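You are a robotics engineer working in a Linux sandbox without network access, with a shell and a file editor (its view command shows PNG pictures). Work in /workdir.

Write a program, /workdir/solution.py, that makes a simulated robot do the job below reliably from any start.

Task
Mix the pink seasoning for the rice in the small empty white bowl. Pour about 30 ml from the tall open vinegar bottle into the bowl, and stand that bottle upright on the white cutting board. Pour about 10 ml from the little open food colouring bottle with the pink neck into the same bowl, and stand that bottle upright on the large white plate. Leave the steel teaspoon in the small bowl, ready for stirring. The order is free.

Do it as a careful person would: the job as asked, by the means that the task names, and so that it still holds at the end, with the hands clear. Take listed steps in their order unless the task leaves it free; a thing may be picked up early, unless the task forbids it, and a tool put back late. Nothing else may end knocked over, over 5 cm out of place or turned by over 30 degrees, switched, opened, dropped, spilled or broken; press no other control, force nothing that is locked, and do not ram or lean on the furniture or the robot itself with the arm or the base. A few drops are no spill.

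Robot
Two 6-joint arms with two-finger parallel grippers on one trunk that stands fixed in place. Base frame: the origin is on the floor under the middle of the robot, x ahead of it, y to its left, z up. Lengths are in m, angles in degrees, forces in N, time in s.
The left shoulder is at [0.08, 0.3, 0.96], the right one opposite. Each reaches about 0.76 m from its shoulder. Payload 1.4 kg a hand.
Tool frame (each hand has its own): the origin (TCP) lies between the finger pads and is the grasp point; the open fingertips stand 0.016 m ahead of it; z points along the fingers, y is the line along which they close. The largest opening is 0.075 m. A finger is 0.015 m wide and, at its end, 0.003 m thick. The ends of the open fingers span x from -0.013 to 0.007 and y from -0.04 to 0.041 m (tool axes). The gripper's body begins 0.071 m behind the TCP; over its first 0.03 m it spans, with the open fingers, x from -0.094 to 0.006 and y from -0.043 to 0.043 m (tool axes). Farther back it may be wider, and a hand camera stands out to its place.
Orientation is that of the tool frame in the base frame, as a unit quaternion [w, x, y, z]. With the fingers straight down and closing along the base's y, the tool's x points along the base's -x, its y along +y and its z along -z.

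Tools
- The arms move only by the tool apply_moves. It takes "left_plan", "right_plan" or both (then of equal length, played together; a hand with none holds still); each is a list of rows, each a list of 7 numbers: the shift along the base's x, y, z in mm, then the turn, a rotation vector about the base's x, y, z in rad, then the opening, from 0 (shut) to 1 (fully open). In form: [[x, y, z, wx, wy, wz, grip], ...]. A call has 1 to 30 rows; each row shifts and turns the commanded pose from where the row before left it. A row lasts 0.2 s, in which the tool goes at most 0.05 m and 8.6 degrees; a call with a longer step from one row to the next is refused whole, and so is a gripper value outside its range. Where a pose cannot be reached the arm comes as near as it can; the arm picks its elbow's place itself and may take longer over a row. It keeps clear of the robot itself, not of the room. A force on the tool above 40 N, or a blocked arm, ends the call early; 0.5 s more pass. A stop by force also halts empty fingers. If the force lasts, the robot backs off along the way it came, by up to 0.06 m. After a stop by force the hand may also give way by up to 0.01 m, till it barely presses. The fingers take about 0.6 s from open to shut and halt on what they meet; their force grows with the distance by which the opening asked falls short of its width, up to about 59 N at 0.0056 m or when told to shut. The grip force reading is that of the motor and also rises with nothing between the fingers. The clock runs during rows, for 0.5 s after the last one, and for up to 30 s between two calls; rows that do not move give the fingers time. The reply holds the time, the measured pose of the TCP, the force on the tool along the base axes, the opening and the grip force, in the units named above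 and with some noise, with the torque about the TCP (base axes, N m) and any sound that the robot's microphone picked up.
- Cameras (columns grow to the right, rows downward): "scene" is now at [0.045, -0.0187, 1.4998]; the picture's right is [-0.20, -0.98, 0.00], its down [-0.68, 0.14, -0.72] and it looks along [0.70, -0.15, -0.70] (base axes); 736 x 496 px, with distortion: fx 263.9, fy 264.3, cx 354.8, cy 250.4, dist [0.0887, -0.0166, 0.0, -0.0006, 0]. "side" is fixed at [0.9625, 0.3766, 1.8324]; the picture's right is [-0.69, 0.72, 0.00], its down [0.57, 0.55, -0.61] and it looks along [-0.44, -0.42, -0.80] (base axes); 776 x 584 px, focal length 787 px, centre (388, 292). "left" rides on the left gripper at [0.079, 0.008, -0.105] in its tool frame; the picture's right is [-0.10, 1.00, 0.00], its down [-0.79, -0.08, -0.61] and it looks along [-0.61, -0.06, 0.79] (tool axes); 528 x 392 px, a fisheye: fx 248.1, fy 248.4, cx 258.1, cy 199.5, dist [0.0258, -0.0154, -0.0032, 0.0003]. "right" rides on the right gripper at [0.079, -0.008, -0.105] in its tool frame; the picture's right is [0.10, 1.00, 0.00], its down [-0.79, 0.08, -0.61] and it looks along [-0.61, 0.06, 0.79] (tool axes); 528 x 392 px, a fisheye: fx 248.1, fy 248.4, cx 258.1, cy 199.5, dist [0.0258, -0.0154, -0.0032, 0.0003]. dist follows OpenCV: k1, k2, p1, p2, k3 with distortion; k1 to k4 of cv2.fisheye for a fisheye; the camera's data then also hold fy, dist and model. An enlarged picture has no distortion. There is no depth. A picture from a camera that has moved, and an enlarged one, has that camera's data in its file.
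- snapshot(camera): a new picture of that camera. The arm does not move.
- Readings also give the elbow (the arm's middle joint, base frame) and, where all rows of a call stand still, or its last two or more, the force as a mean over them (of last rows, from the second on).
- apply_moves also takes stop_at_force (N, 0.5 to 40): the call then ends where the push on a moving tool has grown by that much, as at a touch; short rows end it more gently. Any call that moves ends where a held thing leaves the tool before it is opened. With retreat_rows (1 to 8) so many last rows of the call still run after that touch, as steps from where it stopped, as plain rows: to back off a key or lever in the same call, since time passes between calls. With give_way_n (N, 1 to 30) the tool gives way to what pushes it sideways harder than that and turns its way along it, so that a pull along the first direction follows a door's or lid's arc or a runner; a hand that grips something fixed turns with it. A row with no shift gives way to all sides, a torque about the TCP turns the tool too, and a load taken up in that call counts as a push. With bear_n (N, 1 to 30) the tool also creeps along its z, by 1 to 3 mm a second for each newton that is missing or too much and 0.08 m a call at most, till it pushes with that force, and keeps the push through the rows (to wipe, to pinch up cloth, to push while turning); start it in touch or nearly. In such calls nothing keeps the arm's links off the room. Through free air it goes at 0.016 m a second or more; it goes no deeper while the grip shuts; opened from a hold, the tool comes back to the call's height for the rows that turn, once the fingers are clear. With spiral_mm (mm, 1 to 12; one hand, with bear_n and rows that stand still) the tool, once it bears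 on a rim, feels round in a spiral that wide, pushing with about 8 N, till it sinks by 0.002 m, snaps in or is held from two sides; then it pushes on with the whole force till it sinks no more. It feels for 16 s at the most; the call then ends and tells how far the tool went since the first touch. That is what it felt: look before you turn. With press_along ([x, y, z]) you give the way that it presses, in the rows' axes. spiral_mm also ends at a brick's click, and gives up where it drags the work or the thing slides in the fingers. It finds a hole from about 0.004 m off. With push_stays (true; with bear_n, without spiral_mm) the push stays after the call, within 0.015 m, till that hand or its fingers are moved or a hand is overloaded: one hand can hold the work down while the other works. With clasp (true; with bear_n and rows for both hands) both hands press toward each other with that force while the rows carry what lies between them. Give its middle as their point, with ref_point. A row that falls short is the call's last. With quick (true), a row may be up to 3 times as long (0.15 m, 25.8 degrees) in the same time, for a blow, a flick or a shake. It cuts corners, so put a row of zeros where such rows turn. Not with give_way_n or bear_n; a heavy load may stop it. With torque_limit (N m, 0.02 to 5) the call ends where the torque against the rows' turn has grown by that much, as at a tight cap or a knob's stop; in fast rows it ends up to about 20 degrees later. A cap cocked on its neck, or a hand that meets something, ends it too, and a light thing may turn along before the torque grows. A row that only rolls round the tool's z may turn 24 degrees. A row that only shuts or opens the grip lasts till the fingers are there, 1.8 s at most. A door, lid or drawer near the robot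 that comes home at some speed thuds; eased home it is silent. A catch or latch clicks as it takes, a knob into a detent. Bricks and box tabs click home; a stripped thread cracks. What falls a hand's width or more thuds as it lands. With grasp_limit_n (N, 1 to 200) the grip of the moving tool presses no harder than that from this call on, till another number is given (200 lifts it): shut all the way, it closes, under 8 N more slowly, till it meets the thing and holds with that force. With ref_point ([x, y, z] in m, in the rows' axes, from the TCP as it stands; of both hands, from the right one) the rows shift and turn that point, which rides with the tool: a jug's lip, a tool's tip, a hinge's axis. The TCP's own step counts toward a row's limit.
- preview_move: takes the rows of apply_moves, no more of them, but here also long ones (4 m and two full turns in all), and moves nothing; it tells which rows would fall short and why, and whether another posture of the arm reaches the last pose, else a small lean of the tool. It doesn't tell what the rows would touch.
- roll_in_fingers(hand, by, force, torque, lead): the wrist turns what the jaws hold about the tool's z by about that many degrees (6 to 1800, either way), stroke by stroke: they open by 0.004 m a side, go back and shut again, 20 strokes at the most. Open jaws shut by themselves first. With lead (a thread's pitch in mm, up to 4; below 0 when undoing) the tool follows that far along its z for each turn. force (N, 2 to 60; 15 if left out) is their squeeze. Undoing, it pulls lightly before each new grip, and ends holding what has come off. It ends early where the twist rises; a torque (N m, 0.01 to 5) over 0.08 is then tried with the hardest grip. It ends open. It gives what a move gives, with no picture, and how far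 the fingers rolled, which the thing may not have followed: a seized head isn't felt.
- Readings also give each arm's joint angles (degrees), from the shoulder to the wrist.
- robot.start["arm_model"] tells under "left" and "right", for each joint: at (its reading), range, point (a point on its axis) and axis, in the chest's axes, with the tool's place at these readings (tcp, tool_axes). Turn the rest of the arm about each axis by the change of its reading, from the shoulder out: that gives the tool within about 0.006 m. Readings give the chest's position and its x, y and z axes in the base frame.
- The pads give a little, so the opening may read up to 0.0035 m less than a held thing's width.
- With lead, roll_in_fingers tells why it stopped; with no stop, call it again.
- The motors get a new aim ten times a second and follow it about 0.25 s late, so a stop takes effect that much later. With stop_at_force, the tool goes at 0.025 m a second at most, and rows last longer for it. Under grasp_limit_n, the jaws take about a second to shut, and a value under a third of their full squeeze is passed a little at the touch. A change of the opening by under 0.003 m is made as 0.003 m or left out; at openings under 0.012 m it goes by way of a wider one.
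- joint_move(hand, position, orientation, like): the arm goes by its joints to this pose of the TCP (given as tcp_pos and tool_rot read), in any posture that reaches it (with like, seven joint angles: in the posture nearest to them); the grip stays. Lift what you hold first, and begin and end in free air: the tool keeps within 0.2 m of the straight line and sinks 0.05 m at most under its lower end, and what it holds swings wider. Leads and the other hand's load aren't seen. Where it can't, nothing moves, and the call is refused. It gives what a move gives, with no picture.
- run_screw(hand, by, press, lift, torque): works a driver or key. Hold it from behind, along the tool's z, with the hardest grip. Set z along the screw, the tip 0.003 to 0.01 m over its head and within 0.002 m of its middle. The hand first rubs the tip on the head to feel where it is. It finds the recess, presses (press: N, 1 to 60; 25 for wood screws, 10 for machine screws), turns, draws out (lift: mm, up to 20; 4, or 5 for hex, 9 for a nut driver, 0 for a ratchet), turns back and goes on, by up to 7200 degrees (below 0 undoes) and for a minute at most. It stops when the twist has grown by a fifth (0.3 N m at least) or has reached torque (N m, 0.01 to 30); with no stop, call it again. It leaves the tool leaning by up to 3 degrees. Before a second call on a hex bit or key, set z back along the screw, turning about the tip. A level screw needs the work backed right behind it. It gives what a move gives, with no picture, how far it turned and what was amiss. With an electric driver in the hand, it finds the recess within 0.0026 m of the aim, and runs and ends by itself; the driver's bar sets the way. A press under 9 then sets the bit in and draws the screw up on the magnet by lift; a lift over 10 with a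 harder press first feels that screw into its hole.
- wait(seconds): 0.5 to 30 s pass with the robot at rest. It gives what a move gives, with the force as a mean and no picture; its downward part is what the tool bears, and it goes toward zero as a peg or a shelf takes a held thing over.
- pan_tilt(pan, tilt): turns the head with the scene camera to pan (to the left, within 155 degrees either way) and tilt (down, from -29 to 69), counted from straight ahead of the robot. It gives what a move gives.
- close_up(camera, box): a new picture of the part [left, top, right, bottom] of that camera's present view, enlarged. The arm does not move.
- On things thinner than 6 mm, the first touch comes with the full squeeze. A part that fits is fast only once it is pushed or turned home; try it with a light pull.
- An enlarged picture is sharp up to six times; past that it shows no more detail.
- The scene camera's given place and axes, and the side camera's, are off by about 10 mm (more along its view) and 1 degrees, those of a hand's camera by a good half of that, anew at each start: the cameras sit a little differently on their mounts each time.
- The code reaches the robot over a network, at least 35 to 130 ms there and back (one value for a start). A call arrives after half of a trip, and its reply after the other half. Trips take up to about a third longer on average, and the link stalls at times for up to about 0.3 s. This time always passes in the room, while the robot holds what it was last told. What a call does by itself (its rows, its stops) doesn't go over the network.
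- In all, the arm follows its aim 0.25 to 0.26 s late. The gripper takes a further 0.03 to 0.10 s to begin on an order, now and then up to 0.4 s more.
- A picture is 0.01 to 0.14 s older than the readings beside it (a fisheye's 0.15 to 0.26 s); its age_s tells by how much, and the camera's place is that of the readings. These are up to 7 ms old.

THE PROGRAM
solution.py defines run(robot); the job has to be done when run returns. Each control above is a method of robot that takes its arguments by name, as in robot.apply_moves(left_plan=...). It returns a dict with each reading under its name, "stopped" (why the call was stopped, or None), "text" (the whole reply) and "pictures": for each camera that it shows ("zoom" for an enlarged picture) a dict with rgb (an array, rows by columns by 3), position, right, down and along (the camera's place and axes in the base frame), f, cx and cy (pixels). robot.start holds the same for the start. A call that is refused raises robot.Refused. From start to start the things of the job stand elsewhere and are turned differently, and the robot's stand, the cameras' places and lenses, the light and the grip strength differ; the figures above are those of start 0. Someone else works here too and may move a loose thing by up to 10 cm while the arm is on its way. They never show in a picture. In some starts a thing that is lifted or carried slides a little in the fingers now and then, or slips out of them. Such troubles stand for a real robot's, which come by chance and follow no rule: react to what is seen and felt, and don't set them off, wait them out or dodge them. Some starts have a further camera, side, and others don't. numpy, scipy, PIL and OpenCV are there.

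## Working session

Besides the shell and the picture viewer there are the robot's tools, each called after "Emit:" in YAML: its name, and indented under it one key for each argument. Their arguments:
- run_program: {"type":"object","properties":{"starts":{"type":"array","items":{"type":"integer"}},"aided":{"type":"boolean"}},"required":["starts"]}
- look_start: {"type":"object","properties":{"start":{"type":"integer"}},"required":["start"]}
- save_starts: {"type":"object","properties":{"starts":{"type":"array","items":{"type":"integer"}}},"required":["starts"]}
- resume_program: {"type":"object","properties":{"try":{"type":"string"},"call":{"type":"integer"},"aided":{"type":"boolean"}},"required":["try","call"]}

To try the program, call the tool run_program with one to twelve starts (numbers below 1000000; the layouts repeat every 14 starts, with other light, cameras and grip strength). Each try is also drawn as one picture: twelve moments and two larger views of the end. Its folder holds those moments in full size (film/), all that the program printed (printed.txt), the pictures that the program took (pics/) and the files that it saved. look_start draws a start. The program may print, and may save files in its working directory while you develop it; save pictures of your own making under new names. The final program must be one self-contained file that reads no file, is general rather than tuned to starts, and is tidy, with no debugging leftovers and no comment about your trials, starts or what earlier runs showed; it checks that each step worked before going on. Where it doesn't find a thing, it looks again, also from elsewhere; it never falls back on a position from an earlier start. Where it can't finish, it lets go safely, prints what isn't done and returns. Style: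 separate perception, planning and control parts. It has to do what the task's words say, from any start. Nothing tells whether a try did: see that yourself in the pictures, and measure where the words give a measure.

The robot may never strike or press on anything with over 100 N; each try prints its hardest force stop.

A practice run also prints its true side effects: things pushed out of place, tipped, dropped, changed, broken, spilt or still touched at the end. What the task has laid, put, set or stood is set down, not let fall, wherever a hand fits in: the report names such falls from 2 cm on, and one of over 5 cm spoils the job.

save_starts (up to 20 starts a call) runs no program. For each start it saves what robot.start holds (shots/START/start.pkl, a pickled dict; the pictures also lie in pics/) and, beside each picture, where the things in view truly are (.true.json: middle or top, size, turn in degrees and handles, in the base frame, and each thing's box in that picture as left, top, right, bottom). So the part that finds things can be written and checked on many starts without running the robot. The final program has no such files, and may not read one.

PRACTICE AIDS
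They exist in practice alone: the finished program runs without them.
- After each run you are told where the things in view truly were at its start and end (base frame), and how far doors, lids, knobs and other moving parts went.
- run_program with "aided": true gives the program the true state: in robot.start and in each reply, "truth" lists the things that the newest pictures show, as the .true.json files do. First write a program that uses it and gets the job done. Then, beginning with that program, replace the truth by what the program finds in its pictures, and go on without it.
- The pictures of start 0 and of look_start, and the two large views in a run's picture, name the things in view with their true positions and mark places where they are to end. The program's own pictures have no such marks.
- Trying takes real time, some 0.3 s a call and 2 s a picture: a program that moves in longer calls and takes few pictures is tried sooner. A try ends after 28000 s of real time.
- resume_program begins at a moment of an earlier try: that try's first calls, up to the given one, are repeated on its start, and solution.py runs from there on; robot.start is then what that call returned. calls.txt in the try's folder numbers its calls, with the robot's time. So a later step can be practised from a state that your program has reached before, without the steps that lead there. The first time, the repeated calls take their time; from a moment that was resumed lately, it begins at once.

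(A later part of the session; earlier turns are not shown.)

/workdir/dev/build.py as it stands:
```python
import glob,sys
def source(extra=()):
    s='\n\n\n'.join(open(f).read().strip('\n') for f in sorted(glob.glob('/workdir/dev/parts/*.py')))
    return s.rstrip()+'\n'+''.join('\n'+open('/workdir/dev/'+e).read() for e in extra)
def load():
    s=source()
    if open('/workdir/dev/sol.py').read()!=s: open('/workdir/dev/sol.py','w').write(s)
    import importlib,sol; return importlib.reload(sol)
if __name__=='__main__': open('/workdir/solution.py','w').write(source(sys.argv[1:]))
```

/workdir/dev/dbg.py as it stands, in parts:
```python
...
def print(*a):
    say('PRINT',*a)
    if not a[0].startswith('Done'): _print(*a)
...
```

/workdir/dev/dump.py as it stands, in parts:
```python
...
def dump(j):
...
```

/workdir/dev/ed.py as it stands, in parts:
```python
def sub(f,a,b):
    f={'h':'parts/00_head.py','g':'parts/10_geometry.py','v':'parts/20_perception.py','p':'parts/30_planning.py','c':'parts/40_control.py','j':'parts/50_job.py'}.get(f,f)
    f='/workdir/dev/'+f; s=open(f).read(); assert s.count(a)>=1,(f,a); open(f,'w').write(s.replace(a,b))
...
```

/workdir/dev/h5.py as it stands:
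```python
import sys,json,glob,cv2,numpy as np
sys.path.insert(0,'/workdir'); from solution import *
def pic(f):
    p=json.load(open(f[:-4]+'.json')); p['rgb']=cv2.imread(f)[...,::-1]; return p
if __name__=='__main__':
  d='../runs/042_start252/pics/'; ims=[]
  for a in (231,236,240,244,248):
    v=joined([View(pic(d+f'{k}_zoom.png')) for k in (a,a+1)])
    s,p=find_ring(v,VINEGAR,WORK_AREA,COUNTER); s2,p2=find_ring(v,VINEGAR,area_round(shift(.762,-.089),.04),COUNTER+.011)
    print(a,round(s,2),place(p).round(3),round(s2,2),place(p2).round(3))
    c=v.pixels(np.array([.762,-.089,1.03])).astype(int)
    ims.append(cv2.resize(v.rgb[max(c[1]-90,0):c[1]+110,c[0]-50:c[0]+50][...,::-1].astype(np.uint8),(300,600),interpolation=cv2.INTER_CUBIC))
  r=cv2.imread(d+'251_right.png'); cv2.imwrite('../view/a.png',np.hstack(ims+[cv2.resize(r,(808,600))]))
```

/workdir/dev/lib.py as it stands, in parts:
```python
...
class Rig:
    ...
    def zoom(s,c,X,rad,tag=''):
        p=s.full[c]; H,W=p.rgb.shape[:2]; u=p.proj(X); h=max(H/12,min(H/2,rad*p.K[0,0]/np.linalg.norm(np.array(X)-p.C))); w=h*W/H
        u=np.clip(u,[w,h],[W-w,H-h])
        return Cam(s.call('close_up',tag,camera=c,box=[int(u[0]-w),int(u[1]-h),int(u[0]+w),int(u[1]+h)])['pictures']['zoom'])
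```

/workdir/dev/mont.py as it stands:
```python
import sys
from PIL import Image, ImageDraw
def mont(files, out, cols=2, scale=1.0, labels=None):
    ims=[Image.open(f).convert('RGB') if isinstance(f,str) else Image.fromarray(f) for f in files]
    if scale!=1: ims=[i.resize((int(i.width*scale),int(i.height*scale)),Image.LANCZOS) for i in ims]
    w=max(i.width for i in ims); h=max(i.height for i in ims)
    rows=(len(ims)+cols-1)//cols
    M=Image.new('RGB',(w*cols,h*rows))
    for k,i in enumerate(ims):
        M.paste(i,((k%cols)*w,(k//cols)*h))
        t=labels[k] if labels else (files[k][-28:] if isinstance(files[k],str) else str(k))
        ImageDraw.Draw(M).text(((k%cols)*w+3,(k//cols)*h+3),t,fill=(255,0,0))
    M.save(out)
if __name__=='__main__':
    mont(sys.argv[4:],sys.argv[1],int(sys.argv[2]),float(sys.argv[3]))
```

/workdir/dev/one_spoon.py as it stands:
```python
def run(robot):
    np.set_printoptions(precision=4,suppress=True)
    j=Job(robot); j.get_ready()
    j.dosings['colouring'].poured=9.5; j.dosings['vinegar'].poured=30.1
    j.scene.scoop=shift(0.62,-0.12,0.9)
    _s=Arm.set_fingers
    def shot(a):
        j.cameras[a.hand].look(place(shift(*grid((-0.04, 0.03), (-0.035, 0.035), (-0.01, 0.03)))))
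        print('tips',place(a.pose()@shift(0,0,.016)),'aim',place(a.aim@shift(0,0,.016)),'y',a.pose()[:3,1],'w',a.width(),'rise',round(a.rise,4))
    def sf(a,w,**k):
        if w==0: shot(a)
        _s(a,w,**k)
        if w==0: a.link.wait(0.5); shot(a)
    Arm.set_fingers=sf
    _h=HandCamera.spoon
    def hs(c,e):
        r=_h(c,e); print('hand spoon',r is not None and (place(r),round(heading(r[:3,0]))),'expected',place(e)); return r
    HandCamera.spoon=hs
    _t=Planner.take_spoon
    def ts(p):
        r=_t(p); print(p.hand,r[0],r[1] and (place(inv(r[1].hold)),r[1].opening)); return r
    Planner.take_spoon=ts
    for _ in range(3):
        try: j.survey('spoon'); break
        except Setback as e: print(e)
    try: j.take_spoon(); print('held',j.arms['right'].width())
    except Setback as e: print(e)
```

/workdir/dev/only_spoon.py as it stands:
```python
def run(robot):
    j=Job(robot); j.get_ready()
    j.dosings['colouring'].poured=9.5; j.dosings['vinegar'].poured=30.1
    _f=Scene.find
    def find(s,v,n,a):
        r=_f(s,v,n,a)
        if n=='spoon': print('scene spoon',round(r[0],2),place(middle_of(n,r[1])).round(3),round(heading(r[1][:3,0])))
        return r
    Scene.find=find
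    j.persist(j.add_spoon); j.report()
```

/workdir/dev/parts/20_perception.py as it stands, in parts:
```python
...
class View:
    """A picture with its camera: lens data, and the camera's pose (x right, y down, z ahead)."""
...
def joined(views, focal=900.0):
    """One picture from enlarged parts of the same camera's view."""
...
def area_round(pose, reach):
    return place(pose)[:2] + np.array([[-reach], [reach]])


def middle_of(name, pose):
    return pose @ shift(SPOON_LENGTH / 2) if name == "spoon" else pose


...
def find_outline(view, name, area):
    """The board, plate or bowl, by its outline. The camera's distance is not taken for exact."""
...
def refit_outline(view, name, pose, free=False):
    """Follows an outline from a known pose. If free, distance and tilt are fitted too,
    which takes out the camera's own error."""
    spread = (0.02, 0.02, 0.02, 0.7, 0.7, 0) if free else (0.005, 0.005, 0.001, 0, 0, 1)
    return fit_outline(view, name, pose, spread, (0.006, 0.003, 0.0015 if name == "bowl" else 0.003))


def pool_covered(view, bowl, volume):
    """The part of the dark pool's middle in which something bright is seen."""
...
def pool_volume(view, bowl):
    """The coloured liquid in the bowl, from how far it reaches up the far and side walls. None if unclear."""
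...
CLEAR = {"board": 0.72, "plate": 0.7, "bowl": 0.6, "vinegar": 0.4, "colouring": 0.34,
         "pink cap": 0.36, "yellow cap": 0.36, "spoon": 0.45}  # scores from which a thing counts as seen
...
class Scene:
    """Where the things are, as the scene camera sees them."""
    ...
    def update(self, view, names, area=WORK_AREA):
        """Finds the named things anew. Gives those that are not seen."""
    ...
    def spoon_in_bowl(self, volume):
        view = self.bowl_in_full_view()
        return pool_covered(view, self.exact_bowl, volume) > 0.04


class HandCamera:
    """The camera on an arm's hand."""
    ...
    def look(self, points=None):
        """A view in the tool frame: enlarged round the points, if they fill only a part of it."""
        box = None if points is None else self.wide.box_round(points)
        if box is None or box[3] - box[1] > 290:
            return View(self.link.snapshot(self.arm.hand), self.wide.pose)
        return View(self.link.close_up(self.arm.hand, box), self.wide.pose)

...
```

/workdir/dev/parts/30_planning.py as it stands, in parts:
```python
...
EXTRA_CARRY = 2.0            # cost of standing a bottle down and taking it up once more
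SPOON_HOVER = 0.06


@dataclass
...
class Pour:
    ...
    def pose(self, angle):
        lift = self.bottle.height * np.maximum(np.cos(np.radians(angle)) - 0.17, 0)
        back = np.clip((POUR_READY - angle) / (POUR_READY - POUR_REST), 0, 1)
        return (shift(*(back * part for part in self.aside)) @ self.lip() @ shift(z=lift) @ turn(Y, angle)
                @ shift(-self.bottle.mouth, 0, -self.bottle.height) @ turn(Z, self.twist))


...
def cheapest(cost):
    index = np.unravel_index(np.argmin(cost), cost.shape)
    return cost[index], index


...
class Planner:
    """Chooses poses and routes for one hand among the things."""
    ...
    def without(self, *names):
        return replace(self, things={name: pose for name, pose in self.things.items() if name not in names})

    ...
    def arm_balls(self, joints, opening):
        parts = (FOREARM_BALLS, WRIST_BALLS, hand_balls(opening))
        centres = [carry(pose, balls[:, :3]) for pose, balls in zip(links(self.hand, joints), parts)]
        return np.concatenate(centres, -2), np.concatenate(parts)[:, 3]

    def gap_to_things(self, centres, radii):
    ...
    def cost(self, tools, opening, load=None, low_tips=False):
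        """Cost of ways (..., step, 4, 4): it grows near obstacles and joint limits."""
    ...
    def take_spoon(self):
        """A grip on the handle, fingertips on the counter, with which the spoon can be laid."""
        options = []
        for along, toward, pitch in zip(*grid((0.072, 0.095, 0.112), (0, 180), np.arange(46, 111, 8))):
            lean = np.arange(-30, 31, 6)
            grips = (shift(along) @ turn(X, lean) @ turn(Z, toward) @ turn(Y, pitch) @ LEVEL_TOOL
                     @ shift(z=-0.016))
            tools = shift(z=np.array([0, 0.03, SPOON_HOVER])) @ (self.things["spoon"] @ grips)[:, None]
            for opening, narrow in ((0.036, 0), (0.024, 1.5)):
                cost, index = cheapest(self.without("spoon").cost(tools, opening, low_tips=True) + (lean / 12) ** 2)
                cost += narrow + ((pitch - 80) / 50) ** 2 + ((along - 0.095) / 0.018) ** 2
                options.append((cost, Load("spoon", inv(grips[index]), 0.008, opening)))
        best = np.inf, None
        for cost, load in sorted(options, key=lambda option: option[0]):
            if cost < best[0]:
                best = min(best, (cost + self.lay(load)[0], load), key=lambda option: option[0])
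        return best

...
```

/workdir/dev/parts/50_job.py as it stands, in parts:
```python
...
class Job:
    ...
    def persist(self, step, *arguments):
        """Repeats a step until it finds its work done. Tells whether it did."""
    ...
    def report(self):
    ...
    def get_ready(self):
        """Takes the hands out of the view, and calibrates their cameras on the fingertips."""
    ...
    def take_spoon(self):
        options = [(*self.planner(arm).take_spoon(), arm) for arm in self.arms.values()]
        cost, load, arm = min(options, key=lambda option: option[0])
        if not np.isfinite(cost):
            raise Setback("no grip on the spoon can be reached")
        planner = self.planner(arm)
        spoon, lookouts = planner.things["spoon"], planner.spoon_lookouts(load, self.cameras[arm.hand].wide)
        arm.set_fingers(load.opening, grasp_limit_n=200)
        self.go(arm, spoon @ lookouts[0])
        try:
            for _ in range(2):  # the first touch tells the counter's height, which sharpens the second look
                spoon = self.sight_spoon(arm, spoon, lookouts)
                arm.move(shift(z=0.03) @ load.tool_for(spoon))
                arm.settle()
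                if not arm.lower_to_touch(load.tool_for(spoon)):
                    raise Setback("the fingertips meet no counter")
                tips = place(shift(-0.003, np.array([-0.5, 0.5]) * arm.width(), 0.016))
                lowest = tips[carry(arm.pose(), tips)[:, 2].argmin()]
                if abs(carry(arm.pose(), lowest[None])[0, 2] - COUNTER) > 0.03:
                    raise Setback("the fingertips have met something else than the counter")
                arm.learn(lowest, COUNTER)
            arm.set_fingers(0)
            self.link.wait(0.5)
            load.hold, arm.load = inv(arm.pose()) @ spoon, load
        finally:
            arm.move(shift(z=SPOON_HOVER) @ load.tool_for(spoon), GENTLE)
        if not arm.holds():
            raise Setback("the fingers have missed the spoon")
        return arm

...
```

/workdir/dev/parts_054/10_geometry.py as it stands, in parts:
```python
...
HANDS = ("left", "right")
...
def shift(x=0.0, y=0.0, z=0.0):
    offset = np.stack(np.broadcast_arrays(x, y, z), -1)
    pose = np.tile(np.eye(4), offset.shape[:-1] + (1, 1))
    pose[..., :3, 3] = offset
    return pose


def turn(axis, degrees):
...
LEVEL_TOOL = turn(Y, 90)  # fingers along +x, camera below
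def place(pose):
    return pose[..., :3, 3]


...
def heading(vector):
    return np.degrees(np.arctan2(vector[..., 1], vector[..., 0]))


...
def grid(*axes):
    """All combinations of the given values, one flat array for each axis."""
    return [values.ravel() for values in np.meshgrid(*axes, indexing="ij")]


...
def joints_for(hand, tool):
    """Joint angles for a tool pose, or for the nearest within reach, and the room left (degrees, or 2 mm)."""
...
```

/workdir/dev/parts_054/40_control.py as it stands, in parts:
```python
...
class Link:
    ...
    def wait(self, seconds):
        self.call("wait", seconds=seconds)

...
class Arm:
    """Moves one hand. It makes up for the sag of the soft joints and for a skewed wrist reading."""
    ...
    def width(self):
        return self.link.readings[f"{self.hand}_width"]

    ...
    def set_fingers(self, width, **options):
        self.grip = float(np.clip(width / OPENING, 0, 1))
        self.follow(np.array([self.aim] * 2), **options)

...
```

View /workdir/view/a.png

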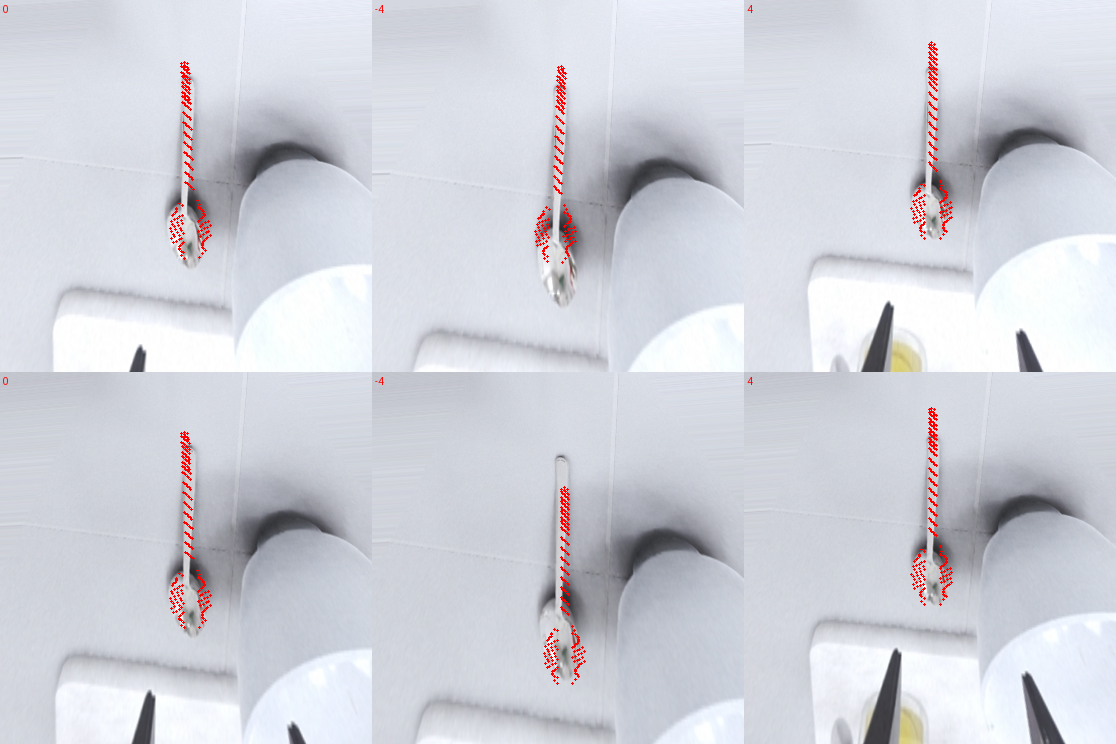

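```bash
cd /workdir/dev; cat > l2.py <<'E'
from h5 import *
d='../runs/058_start298/pics/'
ov=joined([View(pic(d+f'{k}_zoom.png')) for k in (304,305)])
sc=Scene(None); sc.scoop=shift(0.62,-0.12,0.9); sc.update(ov,list(CLEAR))
print({n:(place(p).round(3)[:2],round(heading(p[:3,0]))) for n,p in sc.things.items()})
import pickle; pickle.dump((sc.things,place(ov.pose)),open('t298.pkl','wb'))
for hand in HANDS:
    P=Planner(hand,lambda x:x,sc.things,place(ov.pose)); F=P.without('spoon')
    for along in (0.06,0.072,0.085,0.095,0.105,0.112):
      for opening in (0.036,0.024):
        toward,pitch,lean,yaw=grid((0,180),np.arange(38,111,8),np.arange(-42,43,6),(0,))
        corner=np.where(pitch<90,0.007,-0.013)
        grips=shift(along)@turn(X,lean)@turn(Z,toward+yaw)@turn(Y,pitch)@LEVEL_TOOL@shift(-corner*np.minimum(abs(pitch-90)/20,1),0,-0.016)
        tools=shift(z=np.array([0,0.03,SPOON_HOVER]))@(sc.things['spoon']@grips)[:,None]
        c=F.cost(tools,opening,low_tips=True)+(lean/12)**2+((pitch-80)/50)**2
        gap=F.gap_to_things(*F.arm_balls(joints_for(hand,tools)[0],opening)).min(-1)
        k=c.argmin(); ok=np.isfinite(c); g=np.where(ok,gap,-1).argmax()
        if ok.any(): print(hand,along,opening,'best',round(c[k],1),toward[k],pitch[k],lean[k],round(float(gap[k]),4),'| widest',round(c[g],1),toward[g],pitch[g],lean[g],round(float(gap[g]),4))
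E
python3 l2.py
```

```text
{'board': (array([ 0.802, -0.023]), 1), 'plate': (array([0.477, 0.272]), 6), 'bowl': (array([ 0.56 , -0.038]), 5), 'vinegar': (array([ 0.745, -0.139]), 0), 'colouring': (array([0.483, 0.269]), 0), 'pink cap': (array([0.635, 0.325]), 0), 'yellow cap': (array([ 0.535, -0.401]), 0), 'spoon': (array([ 0.622, -0.118]), 180)}
left 0.112 0.024 best 5.6 180 46 12 0.0036 | widest 5.6 180 46 12 0.0036
right 0.06 0.036 best 11.9 180 62 -36 0.0032 | widest 16.8 180 46 -42 0.0047
right 0.06 0.024 best 6.5 180 62 -24 0.0039 | widest 15.1 180 46 -42 0.0099
right 0.072 0.036 best 11.9 180 62 -36 0.0032 | widest 16.7 180 46 -42 0.0051
right 0.072 0.024 best 5.0 180 54 -18 0.0025 | widest 15.0 180 46 -42 0.0102
right 0.085 0.036 best 6.8 180 54 -24 0.0024 | widest 16.3 180 46 -42 0.0076
right 0.085 0.024 best 3.0 180 54 -6 0.0023 | widest 14.8 180 46 -42 0.0128
right 0.095 0.036 best 3.3 180 46 -6 0.0025 | widest 15.9 180 46 -42 0.011
right 0.095 0.024 best 2.5 180 46 -6 0.0075 | widest 14.5 180 46 -42 0.0162
right 0.105 0.036 best 2.4 180 46 -6 0.0079 | widest 15.6 180 46 -42 0.0154
right 0.105 0.024 best 1.9 180 46 -6 0.0126 | widest 14.3 180 46 -42 0.0203
right 0.112 0.036 best 1.9 180 46 -6 0.0123 | widest 15.3 180 46 -42 0.0192
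right 0.112 0.024 best 1.6 180 54 -6 0.0129 | widest 14.2 180 46 -42 0.0237
```

```bash
cd /workdir; cat runs/057_start298/printed.txt; ls runs/057_start298/film; tail -75 runs/057_start298/calls.txt | cut -c1-170
```

```text
scene spoon 0.46 [ 0.554 -0.118  0.9  ] 0
scene spoon 0.45 [ 0.552 -0.118  0.9  ] 0
scene spoon 0.48 [ 0.549 -0.123  0.9  ] 180
Trying again: the fingers have missed the spoon
scene spoon 0.41 [ 0.564 -0.12   0.9  ] 180
scene spoon 0.4 [ 0.371 -0.364  0.9  ] -84
scene spoon 0.49 [ 0.572 -0.123  0.9  ] 180
Trying again: the fingers have missed the spoon
scene spoon 0.57 [ 0.564 -0.12   0.9  ] 174
scene spoon 0.57 [ 0.564 -0.12   0.9  ] 174
Trying again: the fingers have missed the spoon
scene spoon 0.57 [ 0.564 -0.12   0.9  ] 174
scene spoon 0.57 [ 0.566 -0.12   0.9  ] 174
Trying again: the fingers have missed the spoon
scene spoon 0.57 [ 0.564 -0.12   0.9  ] 174
scene spoon 0.56 [ 0.564 -0.12   0.9  ] 174
Trying again: the fingers have missed the spoon
scene spoon 0.55 [ 0.563 -0.12   0.9  ] 174
scene spoon 0.56 [ 0.563 -0.12   0.9  ] 174
Trying again: the fingers have missed the spoon
scene spoon 0.61 [ 0.581 -0.118  0.9  ] 174
scene spoon 0.61 [ 0.581 -0.118  0.9  ] 174
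Trying again: the fingers have missed the spoon
scene spoon 0.55 [ 0.581 -0.118  0.9  ] 168
scene spoon 0.56 [ 0.581 -0.118  0.9  ] 168
Trying again: the right arm did not reach its aim
Trying again: the right arm did not reach its aim
scene spoon 0.58 [ 0.584 -0.114  0.9  ] 168
Trying again: not found: bowl
scene spoon 0.6 [ 0.584 -0.114  0.9  ] 168
Trying again: not found: bowl
scene spoon 0.6 [ 0.582 -0.114  0.9  ] 168
Trying again: the right arm has stopped in row 9 (right hand): the held thing left the tool; the commanded pose is now the measured one
Giving up on the step add_spoon
Done: 9.5 of 10 ml colouring poured
NOT done: colouring bottle on the plate
Done: 30.1 of 30 ml vinegar poured
NOT done: vinegar bottle on the board
NOT done: spoon in the bowl
00_0s.png
01_52s.png
02_106s.png
03_183s.png
04_297s.png
05_430s.png
06_542s.png
07_669s.png
08_794s.png
09_823s.png
10_852s.png
11_878s.png
497 787.9 s apply_moves
498 788.0 s close_up
499 788.2 s close_up
500 793.8 s pan_tilt
501 793.9 s snapshot
502 794.0 s close_up
503 794.2 s close_up
504 796.1 s pan_tilt
505 796.2 s snapshot
506 796.3 s close_up
507 796.4 s close_up
508 798.2 s pan_tilt
509 798.3 s snapshot
510 798.4 s close_up
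511 798.5 s close_up
512 800.1 s pan_tilt
513 800.2 s snapshot
514 800.3 s close_up
515 800.4 s close_up
516 805.0 s apply_moves
517 805.1 s snapshot
518 809.3 s apply_moves
519 813.2 s apply_moves
520 813.3 s snapshot
521 817.3 s apply_moves
522 817.4 s close_up
523 817.5 s close_up
524 823.2 s pan_tilt
525 823.3 s snapshot
526 823.4 s close_up
527 823.6 s close_up
528 825.5 s pan_tilt
529 825.6 s snapshot
530 825.7 s close_up
531 825.8 s close_up
532 827.6 s pan_tilt
533 827.7 s snapshot
534 827.8 s close_up
535 827.9 s close_up
536 829.5 s pan_tilt
537 829.6 s snapshot
538 829.7 s close_up
539 829.8 s close_up
540 834.2 s apply_moves
541 834.3 s snapshot
542 838.5 s apply_moves
543 842.4 s apply_moves
544 842.5 s snapshot
545 846.5 s apply_moves
546 846.6 s close_up
547 846.7 s close_up
548 852.2 s pan_tilt
549 852.4 s snapshot
550 852.5 s close_up
551 852.6 s close_up
552 854.5 s pan_tilt
553 854.6 s snapshot
554 854.7 s close_up
555 854.8 s close_up
556 856.6 s pan_tilt
557 856.7 s snapshot
558 856.8 s close_up
559 856.9 s close_up
560 858.5 s pan_tilt
561 858.6 s snapshot
562 858.7 s close_up
563 858.9 s close_up
564 863.3 s apply_moves
565 863.4 s snapshot
566 867.6 s apply_moves
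567 871.5 s apply_moves
568 871.7 s snapshot
569 874.6 s apply_moves
570 875.7 s wait
571 878.2 s apply_moves
```

```bash
cd /workdir; sed -n '455,497p' runs/057_start298/calls.txt | cut -c1-120 | tr '\n' ';'; ls runs/057_start298/pics | tail -90 | grep png | tr '\n' ' '; cd dev; python3 mont.py ../view/a.png 2 0.8 ../runs/057_start298/film/07_669s.png ../runs/057_start298/film/08_794s.png ../runs/057_start298/film/09_823s.png ../runs/057_start298/film/11_878s.png
```

```text
455 718.8 s apply_moves;456 719.8 s apply_moves;457 721.8 s apply_moves;458 722.8 s apply_moves;459 723.8 s apply_moves;460 725.9 s apply_moves;461 726.9 s apply_moves;462 727.0 s close_up;463 728.9 s apply_moves;464 730.0 s apply_moves;465 732.0 s apply_moves;466 733.0 s apply_moves;467 734.0 s apply_moves;468 735.3 s apply_moves;469 736.4 s wait;470 739.2 s apply_moves;471 744.1 s apply_moves;472 744.2 s close_up;473 744.3 s close_up;474 748.9 s close_up;475 749.0 s close_up;476 749.1 s close_up;477 755.1 s apply_moves;478 760.0 s apply_moves;479 760.8 s apply_moves;480 761.8 s apply_moves;481 761.9 s close_up;482 763.9 s apply_moves;483 764.9 s apply_moves;484 766.0 s apply_moves;485 768.0 s apply_moves;486 769.0 s apply_moves;487 771.0 s apply_moves;488 772.0 s apply_moves;489 772.1 s close_up;490 774.1 s apply_moves;491 775.1 s apply_moves;492 777.1 s apply_moves;493 778.1 s apply_moves;494 779.4 s apply_moves;495 781.4 s apply_moves;496 786.4 s apply_moves;497 787.9 s apply_moves;550_zoom.png 551_zoom.png 553_scene.png 554_zoom.png 555_zoom.png 557_scene.png 558_zoom.png 559_zoom.png 561_scene.png 562_zoom.png 563_zoom.png 565_left.png 568_right.png 570_zoom.png 571_zoom.png 573_scene.png 574_zoom.png 575_zoom.png 577_scene.png 578_zoom.png 579_zoom.png 581_scene.png 582_zoom.png 583_zoom.png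 585_scene.png 586_zoom.png 587_zoom.png 589_left.png 592_right.png 594_zoom.png 595_zoom.png 597_scene.png 598_zoom.png 599_zoom.png 601_scene.png 602_zoom.png 603_zoom.png 605_scene.png 606_zoom.png 607_zoom.png 609_scene.png 610_zoom.png 611_zoom.png 613_left.png 616_right.png 
```

View /workdir/view/a.png

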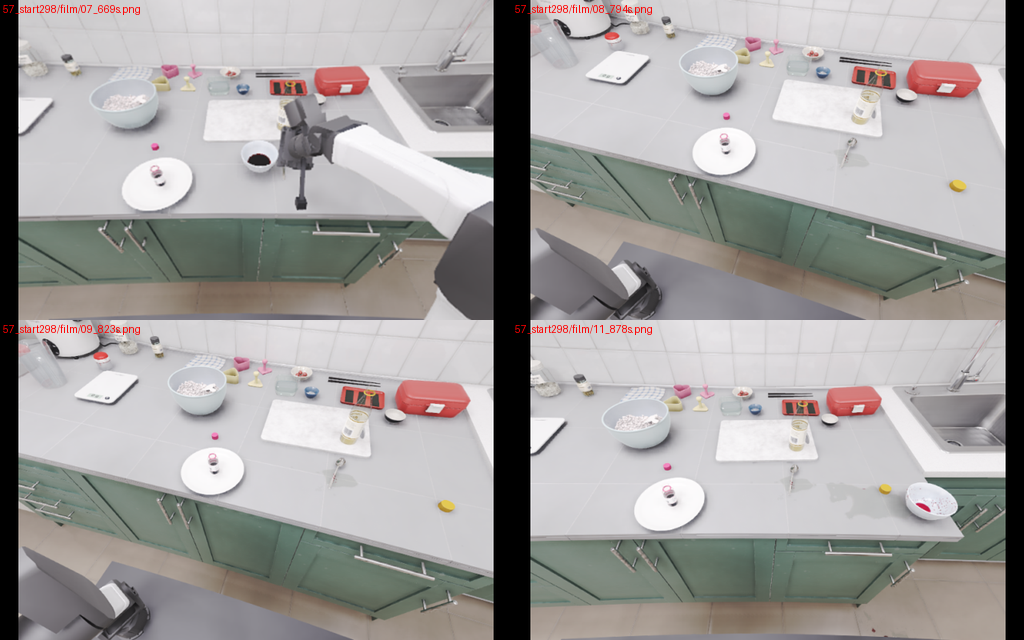

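```bash
cd /workdir/dev; cp -r parts parts_056; cat ed.py; cat > /tmp/e.py <<'E'
import sys; sys.path.insert(0,'/workdir/dev')
from ed import *
sub('p','grid((0.072, 0.095, 0.112), (0, 180)','grid((0.072, 0.095, 0.105), (0, 180)')
sub('p','''                cost, index = cheapest(self.without("spoon").cost(tools, opening, low_tips=True) + (lean / 12) ** 2)
''','''                cost = self.without("spoon").cost(tools, opening + 2 * FINGER_PLAY, low_tips=True)
                cost, index = cheapest(cost + (lean / 12) ** 2)
''')
sub('p','''SPOON_HOVER = 0.06
''','''SPOON_HOVER = 0.06
FINGER_PLAY = 0.004          # room beside each finger on its way down to the spoon
''')
sub('j','''                tips = place(shift(-0.003, np.array([-0.5, 0.5]) * arm.width(), 0.016))
''','''                tips = place(shift(*grid((-0.005, 0.006), np.array([-0.5, 0.5]) * arm.width()), 0.016))
''')
sub('j','''            load.hold, arm.load = inv(arm.pose()) @ spoon, load
        finally:
''','''            load.hold, arm.load = inv(arm.pose()) @ spoon, load
        except Setback:
            arm.set_fingers(load.opening)
            raise
        finally:
''')
E
python3 /tmp/e.py; python3 build.py one_spoon.py
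```

```text
def sub(f,a,b):
    f={'h':'parts/00_head.py','g':'parts/10_geometry.py','v':'parts/20_perception.py','p':'parts/30_planning.py','c':'parts/40_control.py','j':'parts/50_job.py'}.get(f,f)
    f='/workdir/dev/'+f; s=open(f).read(); assert s.count(a)>=1,(f,a); open(f,'w').write(s.replace(a,b))
import re
def between(f,a,b,new):
    f={'h':'parts/00_head.py','g':'parts/10_geometry.py','v':'parts/20_perception.py','p':'parts/30_planning.py','c':'parts/40_control.py','j':'parts/50_job.py'}.get(f,f)
    f='/workdir/dev/'+f; s=open(f).read(); i=s.index(a); j=s.index(b,i) if b else len(s); open(f,'w').write(s[:i]+new+s[j:])
```

Emit:
resume_program:
  try: "055_start298"
  call: 242

```text
start 298: the program ran to its end; ended at 432 s after 34 calls; force stops 0; side effects: none; picture: runs/059_start298/film.png
truly, at the start (base frame, m): rice vinegar bottle middle [0.692, -0.32, 0.999], turned 90.0 degrees; small rice bowl middle [0.57, -0.035, 0.93], turned 4.0 degrees; board top [0.815, -0.02, 0.911], turned -88.0 degrees; food colouring bottle middle [0.425, 0.054, 0.943], turned 75.0 degrees; serving plate top [0.487, 0.273, 0.906], turned -20.0 degrees; teaspoon middle [0.507, -0.195, 0.907], turned -1.0 degrees; serving plate middle [0.487, 0.273, 0.91], turned -20.0 degrees; vinegar cap middle [0.55, -0.4, 0.908], turned -90.0 degrees; right unit drawer middle [0.627, -0.3, 0.78], slid to 0.0 (shut 0.0, open 0.475); colouring cap middle [0.65, 0.33, 0.908], turned -90.0 degrees; right middle cupboard door middle [0.429, 0.176, 0.51], turned to 0.0 degrees (shut 0.0, open 108.0)
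truly, at the end (base frame, m): rice vinegar bottle middle [0.756, -0.136, 1.01], turned 109.0 degrees; small rice bowl middle [0.57, -0.035, 0.93], turned 4.0 degrees; board top [0.815, -0.02, 0.911], turned -88.0 degrees; food colouring bottle middle [0.491, 0.27, 0.949], turned 111.0 degrees; serving plate top [0.487, 0.273, 0.906], turned -20.0 degrees; teaspoon middle [0.563, -0.115, 0.907], turned 3.0 degrees; vinegar cap middle [0.55, -0.4, 0.908], turned -90.0 degrees; right unit drawer middle [0.627, -0.3, 0.78], slid to 0.0 (shut 0.0, open 0.475); white board middle [0.815, -0.02, 0.905], turned -88.0 degrees; serving plate middle [0.487, 0.273, 0.91], turned -20.0 degrees
truly, parts that move: right unit drawer slides from 0 (shut) to 475 (open) mm: 0 at the start, 0 to 0 on the way, 0 at the end; right middle cupboard door turns from 0 (shut) to 108 (open) degrees: 0 at the start, 0 to 0 on the way, 0 at the end
left inf None
right 4.9810173853881015 (array([0.1161, 0.0012, 0.0114]), 0.036)
hand spoon (array([ 0.604 , -0.1126,  0.9   ]), -178) expected [ 0.622 -0.118  0.9  ]
the spoon is not quite where it was expected
```

```bash
cd /workdir/dev; python3 build.py only_spoon.py
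```

```text
(no output)
```

Emit:
resume_program:
  try: "055_start298"
  call: 242

```text
start 298: the program ran to its end; ended at 419 s after 25 calls; force stops 0; side effects: none; picture: runs/060_start298/film.png
truly, at the start (base frame, m): rice vinegar bottle middle [0.692, -0.32, 0.999], turned 90.0 degrees; small rice bowl middle [0.57, -0.035, 0.93], turned 4.0 degrees; board top [0.815, -0.02, 0.911], turned -88.0 degrees; food colouring bottle middle [0.425, 0.054, 0.943], turned 75.0 degrees; serving plate top [0.487, 0.273, 0.906], turned -20.0 degrees; teaspoon middle [0.507, -0.195, 0.907], turned -1.0 degrees; serving plate middle [0.487, 0.273, 0.91], turned -20.0 degrees; vinegar cap middle [0.55, -0.4, 0.908], turned -90.0 degrees; right unit drawer middle [0.627, -0.3, 0.78], slid to 0.0 (shut 0.0, open 0.475); colouring cap middle [0.65, 0.33, 0.908], turned -90.0 degrees; right middle cupboard door middle [0.429, 0.176, 0.51], turned to 0.0 degrees (shut 0.0, open 108.0)
truly, at the end (base frame, m): rice vinegar bottle middle [0.756, -0.136, 1.01], turned 109.0 degrees; small rice bowl middle [0.57, -0.035, 0.93], turned 4.0 degrees; board top [0.815, -0.02, 0.911], turned -88.0 degrees; food colouring bottle middle [0.491, 0.27, 0.949], turned 111.0 degrees; serving plate top [0.487, 0.273, 0.906], turned -20.0 degrees; teaspoon middle [0.563, -0.115, 0.907], turned 3.0 degrees
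truly, parts that move: right unit drawer slides from 0 (shut) to 475 (open) mm: 0 at the start, 0 to 0 on the way, 0 at the end; right middle cupboard door turns from 0 (shut) to 108 (open) degrees: 0 at the start, 0 to 0 on the way, 0 at the end
scene spoon 0.47 [ 0.552 -0.118  0.9  ] 0
Done: 9.5 of 10 ml colouring poured
NOT done: colouring bottle on the plate
Done: 30.1 of 30 ml vinegar poured
NOT done: vinegar bottle on the board
Done: spoon in the bowl
```

```bash
cd /workdir/dev; ls ../runs/060_start298/pics | grep png | tr '\n' ' '; cat > l3.py <<'E'
from h5 import *
from mont import mont
ims=[];lab=[]
for r,ks in (('060',None),('057',None)):
    d=f'../runs/{r}_start298/pics/'
    fs=sorted(glob.glob(d+'*zoom.png'))
    n=0
    for f in fs:
        p=pic(f)
        if abs(p['position'][2]-1.5)<0.05 and p['f']>1200:
            v=View(p); s,b=find_outline(v,'bowl',area_round(shift(.56,-.038),.02)); s,b=refit_outline(v,'bowl',b,free=True)
            if s<0.6: continue
            print(f,round(s,2),place(b).round(4),pool_volume(v,b),pool_covered(v,b,39.6))
            ims.append(np.ascontiguousarray(p['rgb'])); lab.append(f[8:]); n+=1
            if n>2: break
mont(ims,'../view/a.png',2,0.8,lab)
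E
python3 l3.py
```

```text
285_left.png 289_zoom.png 292_zoom.png 293_right.png 297_zoom.png 301_zoom.png 303_scene.png 304_zoom.png 305_zoom.png 306_zoom.png ../runs/060_start298/pics/306_zoom.png 0.95 [ 0.55   -0.0374  0.9094] 0.0 1.0
../runs/057_start298/pics/305_zoom.png 0.97 [ 0.5499 -0.0375  0.9094] 40.24879003922835 0.0
../runs/057_start298/pics/344_zoom.png 0.97 [ 0.5499 -0.0374  0.9095] 40.17244641875927 0.0
../runs/057_start298/pics/383_zoom.png 0.98 [ 0.5499 -0.0374  0.9095] 40.09807945839071 0.0
```

View /workdir/view/a.png

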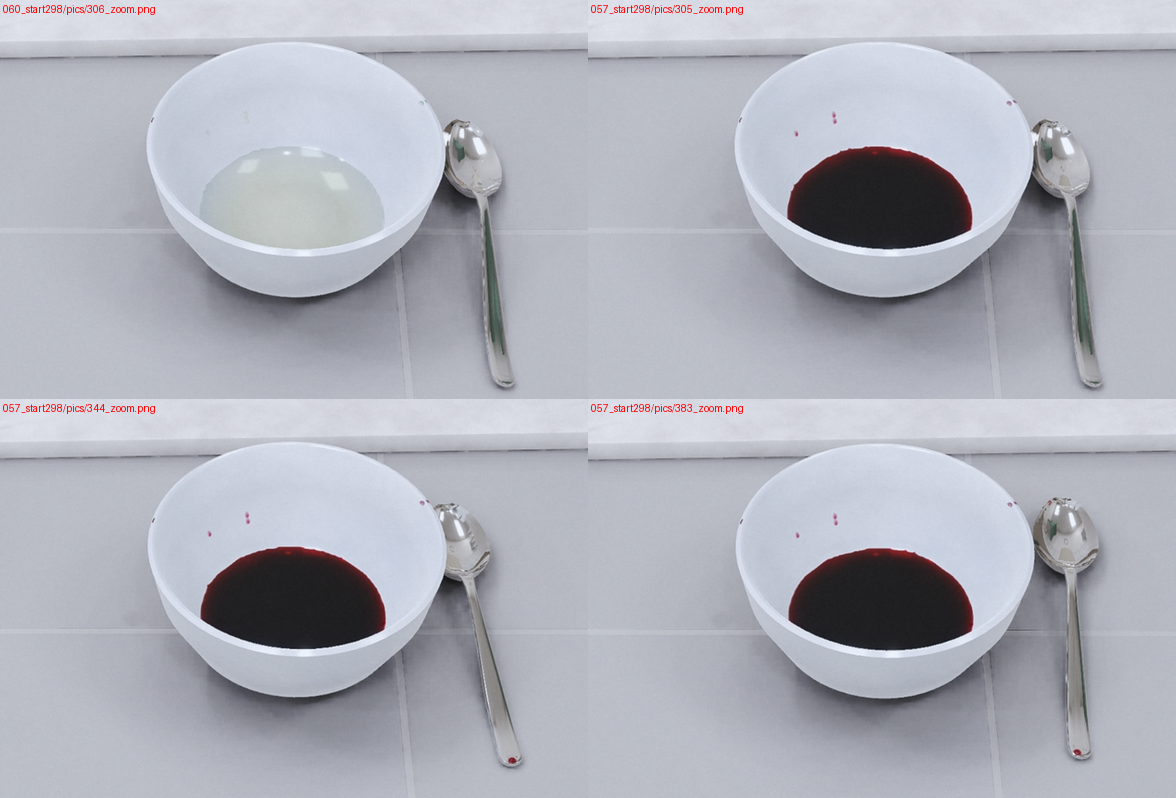

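```bash
cd /workdir/dev; cat d9.py; cat > l4.py <<'E'
from h5 import *
import re
out=[]
for d in sorted(glob.glob('../runs/0[45]*_start*/')):
    if d[8:11] not in ('043','044','045','046','047','048','049','050','051','052','053','054','055','056'): continue
    t=open(d+'printed.txt').read()
    if 'NOT done' in t or 'Done: spoon' not in t: continue
    vol=sum(float(x) for x in re.findall(r'Done: ([\d.]+) of',t))
    fs=sorted(glob.glob(d+'pics/*zoom.png'),key=lambda f:int(f.split('/')[-1].split('_')[0]))
    if not fs: continue
    f=fs[-1]; v=View(pic(f)); 
    c=v.pose[:3,:3]@np.r_[(np.array(v.rgb.shape[1::-1])/2-v.centre)/v.focal,1]; e=place(v.pose); m=e+c*(0.93-e[2])/c[2]
    s,b=find_outline(v,'bowl',area_round(shift(*m),.02)); s,b=refit_outline(v,'bowl',b,free=True)
    out.append(pool_covered(v,b,vol)); print(d[8:-1],round(s,2),round(out[-1],2),end=' | ',flush=True)
print(len(out),np.percentile(out,[0,5,50,95,100]))
E
python3 l4.py
```

```text
import glob,sys
from mont import mont
R=sorted(glob.glob(f'/workdir/runs/{sys.argv[1]}_*'))
mont([sorted(glob.glob(r+'/pics/*.png'))[-1] for r in R],'../view/a.png',4,.45,[r[-3:] for r in R])
043_start261 0.96 0.21 | 043_start262 0.96 0.3 | 043_start263 0.97 0.24 | 043_start264 0.94 0.23 | 043_start265 0.98 0.14 | 043_start266 0.97 0.27 | 043_start267 0.97 0.31 | 043_start268 0.98 0.26 | 043_start269 0.96 0.29 | 043_start270 0.93 0.13 | 043_start271 0.97 0.24 | 043_start272 0.97 0.24 | 051_start273 0.98 0.23 | 051_start274 0.93 0.23 | 051_start275 0.97 0.2 | 051_start276 0.97 0.36 | 051_start277 0.97 0.24 | 051_start278 0.98 0.28 | 051_start279 0.96 0.27 | 051_start280 0.98 0.24 | 051_start281 0.96 0.26 | 051_start282 0.98 0.3 | 051_start283 0.96 0.27 | 051_start284 0.96 0.16 | 052_start286 0.97 0.22 | 052_start287 0.97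 0.25 | 052_start288 0.98 0.23 | 052_start289 0.97 0.16 | 052_start290 0.97 0.34 | 052_start291 0.97 0.28 | 052_start292 0.97 0.28 | 052_start293 0.98 0.14 | 052_start294 0.98 0.26 | 052_start295 0.98 0.3 | 052_start296 0.96 0.28 | 054_start285 0.96 0.23 | 054_start287 0.97 0.22 | 055_start297 0.98 0.27 | 055_start299 0.97 0.23 | 055_start300 0.97 0.28 | 055_start301 0.98 0.25 | 055_start302 0.98 0.22 | 055_start303 0.96 0.19 | 055_start304 0.96 0.31 | 055_start305 0.97 0.27 | 055_start306 0.89 0.34 | 055_start307 0.98 0.12 | 055_start308 0.98 0.26 | 056_start298 0.93 0.13 | 056_start303 0.95 0.16 | 50 [0.12266667 0.13507338 0.24685062 0.32523835 0.36384651]
```

```bash
cd /workdir/dev; python3 - <<'E'
from ed import *
sub('v','return pool_covered(view, self.exact_bowl, volume) > 0.04','return 0.04 < pool_covered(view, self.exact_bowl, volume) < 0.8')
E
cat > only_spoon.py <<'E'
def run(robot):
    np.set_printoptions(precision=4,suppress=True)
    j=Job(robot); j.get_ready()
    j.dosings['colouring'].poured=9.5; j.dosings['vinegar'].poured=30.1
    _f=Scene.find
    def find(s,v,n,a):
        r=_f(s,v,n,a)
        if n=='spoon': print('scene spoon',round(r[0],2),place(middle_of(n,r[1])).round(3),round(heading(r[1][:3,0])))
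        return r
    Scene.find=find
    _s=Arm.set_fingers
    def shot(a):
        j.cameras[a.hand].look(place(shift(*grid((-0.04, 0.03), (-0.035, 0.035), (-0.01, 0.03)))))
        print('tips',place(a.pose()@shift(0,0,.016)),'aim',place(a.aim@shift(0,0,.016)),'w',a.width(),'rise',round(a.rise,4))
    def sf(a,w,**k):
        if w==0: shot(a)
        _s(a,w,**k)
        if w==0: a.link.wait(0.5); shot(a)
    Arm.set_fingers=sf
    _h=HandCamera.spoon
    def hs(c,e):
        r=_h(c,e); print('hand spoon',r is not None and (place(r),round(heading(r[:3,0]))),'expected',place(e)); return r
    HandCamera.spoon=hs
    laid=[]
    _r=Job.release_spoon
    def rs(s,a,p): _r(s,a,p); laid.append(1)
    Job.release_spoon=rs
    _b=Scene.spoon_in_bowl
    Scene.spoon_in_bowl=lambda s,v: _b(s,v) or bool(laid)
    j.persist(j.add_spoon); j.report()
E
python3 build.py only_spoon.py
```

```text
(no output)
```

Emit:
resume_program:
  try: "055_start298"
  call: 242

```text
start 298: the program ran to its end; ended at 507 s after 74 calls; force stops 0; side effects: none; picture: runs/061_start298/film.png
truly, at the start (base frame, m): rice vinegar bottle middle [0.692, -0.32, 0.999], turned 90.0 degrees; small rice bowl middle [0.57, -0.035, 0.93], turned 4.0 degrees; board top [0.815, -0.02, 0.911], turned -88.0 degrees; food colouring bottle middle [0.425, 0.054, 0.943], turned 75.0 degrees; serving plate top [0.487, 0.273, 0.906], turned -20.0 degrees; teaspoon middle [0.507, -0.195, 0.907], turned -1.0 degrees; serving plate middle [0.487, 0.273, 0.91], turned -20.0 degrees; vinegar cap middle [0.55, -0.4, 0.908], turned -90.0 degrees; right unit drawer middle [0.627, -0.3, 0.78], slid to 0.0 (shut 0.0, open 0.475); colouring cap middle [0.65, 0.33, 0.908], turned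 -90.0 degrees; right middle cupboard door middle [0.429, 0.176, 0.51], turned to 0.0 degrees (shut 0.0, open 108.0)
truly, at the end (base frame, m): rice vinegar bottle middle [0.756, -0.136, 1.01], turned 109.0 degrees; small rice bowl middle [0.57, -0.035, 0.93], turned 4.0 degrees; board top [0.815, -0.02, 0.911], turned -88.0 degrees; food colouring bottle middle [0.491, 0.27, 0.949], turned 111.0 degrees; serving plate top [0.487, 0.273, 0.906], turned -20.0 degrees; teaspoon middle [0.541, -0.016, 0.95], turned -37.0 degrees
truly, parts that move: right unit drawer slides from 0 (shut) to 475 (open) mm: 0 at the start, 0 to 0 on the way, 0 at the end; right middle cupboard door turns from 0 (shut) to 108 (open) degrees: 0 at the start, 0 to 0 on the way, 0 at the end
scene spoon 0.47 [ 0.552 -0.118  0.9  ] 0
scene spoon 0.48 [ 0.554 -0.118  0.9  ] 0
hand spoon (array([ 0.616 , -0.1126,  0.9   ]), -178) expected [ 0.4835 -0.118   0.9   ]
Trying again: the spoon lies the other way round
scene spoon 0.47 [ 0.543 -0.12   0.9  ] 180
scene spoon 0.45 [ 0.554 -0.118  0.9  ] 180
hand spoon (array([ 0.6115, -0.1126,  0.9   ]), -178) expected [ 0.6235 -0.118   0.9   ]
hand spoon (array([ 0.616 , -0.1141,  0.9   ]), -178) expected [ 0.6115 -0.1126  0.9   ]
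tips [ 0.512  -0.1168  0.9074] aim [ 0.511  -0.1177  0.8962] w 0.0361 rise 0.0082
tips [ 0.5136 -0.1173  0.9058] aim [ 0.511  -0.1177  0.8962] w 0.0078 rise 0.0082
scene spoon 0.4 [ 0.369 -0.471  0.9  ] -90
Done: 9.5 of 10 ml colouring poured
NOT done: colouring bottle on the plate
Done: 30.1 of 30 ml vinegar poured
NOT done: vinegar bottle on the board
Done: spoon in the bowl
```

View /workdir/runs/061_start298/film.png

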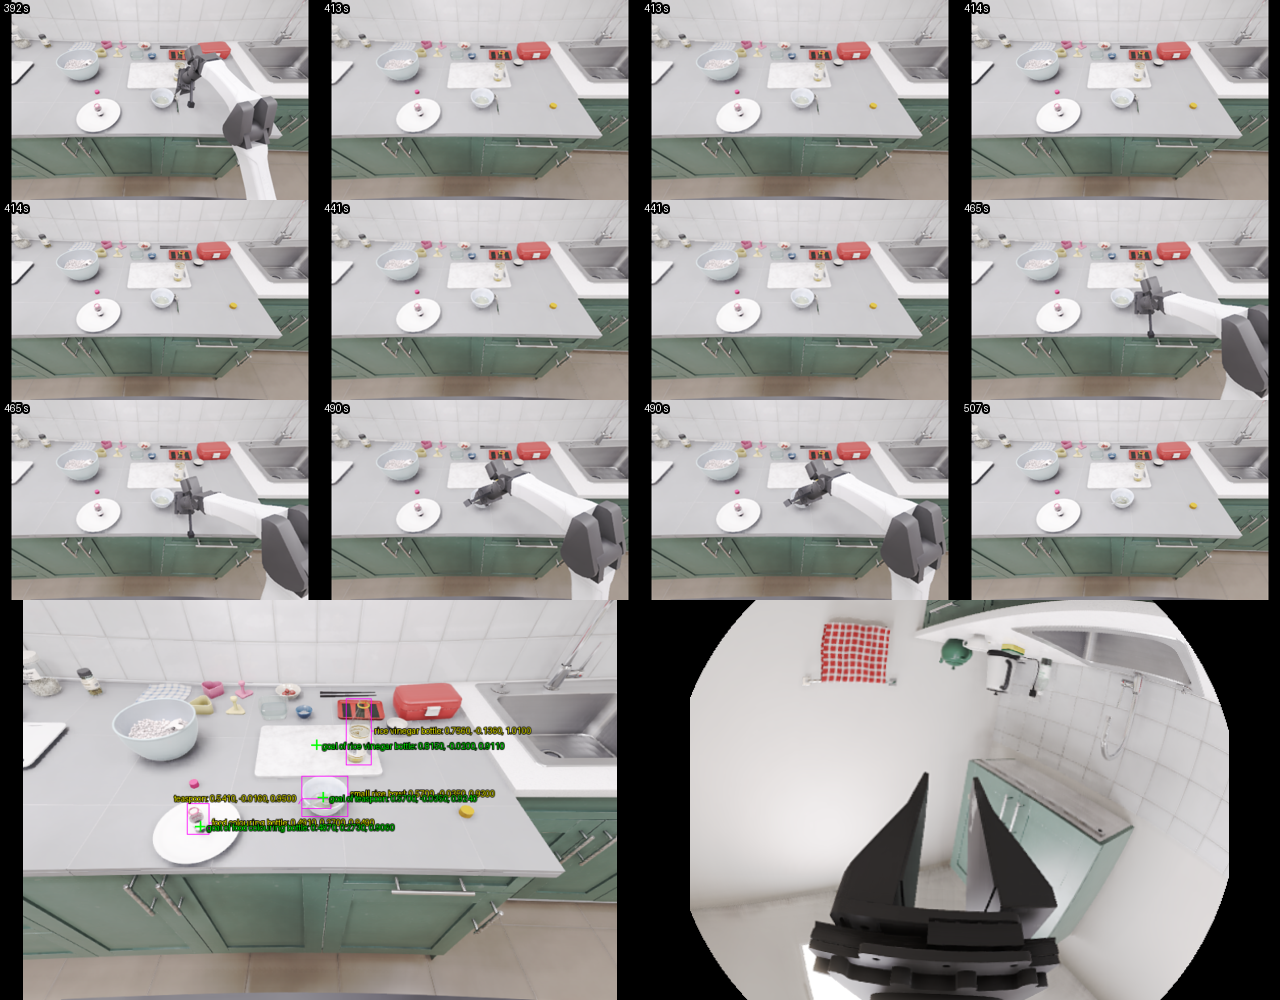

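```bash
cd /workdir/dev; python3 build.py; python3 tidy.py; wc -l ../solution.py; tail -5 ../solution.py; cp ../solution.py final_062.py; cp -r parts parts_062
```

```text
1950 lines; long: []
trailing [] triple blank []
unused []
[]
[(1565, 'print(f"Trying again: {setback}")'), (1567, 'print(f"Cannot go on: {reason!r}")'), (1569, 'print(f"Giving up on the step {step.__name__}")'), (1578, 'print(f"{\'Done\' if done else \'NOT done\'}: {what}")'), (1938, 'print(f"While letting go: {trouble!r}")')]
1950 ../solution.py
            self.release_spoon(arm, pose)


def run(robot):
    Job(robot).run()
```

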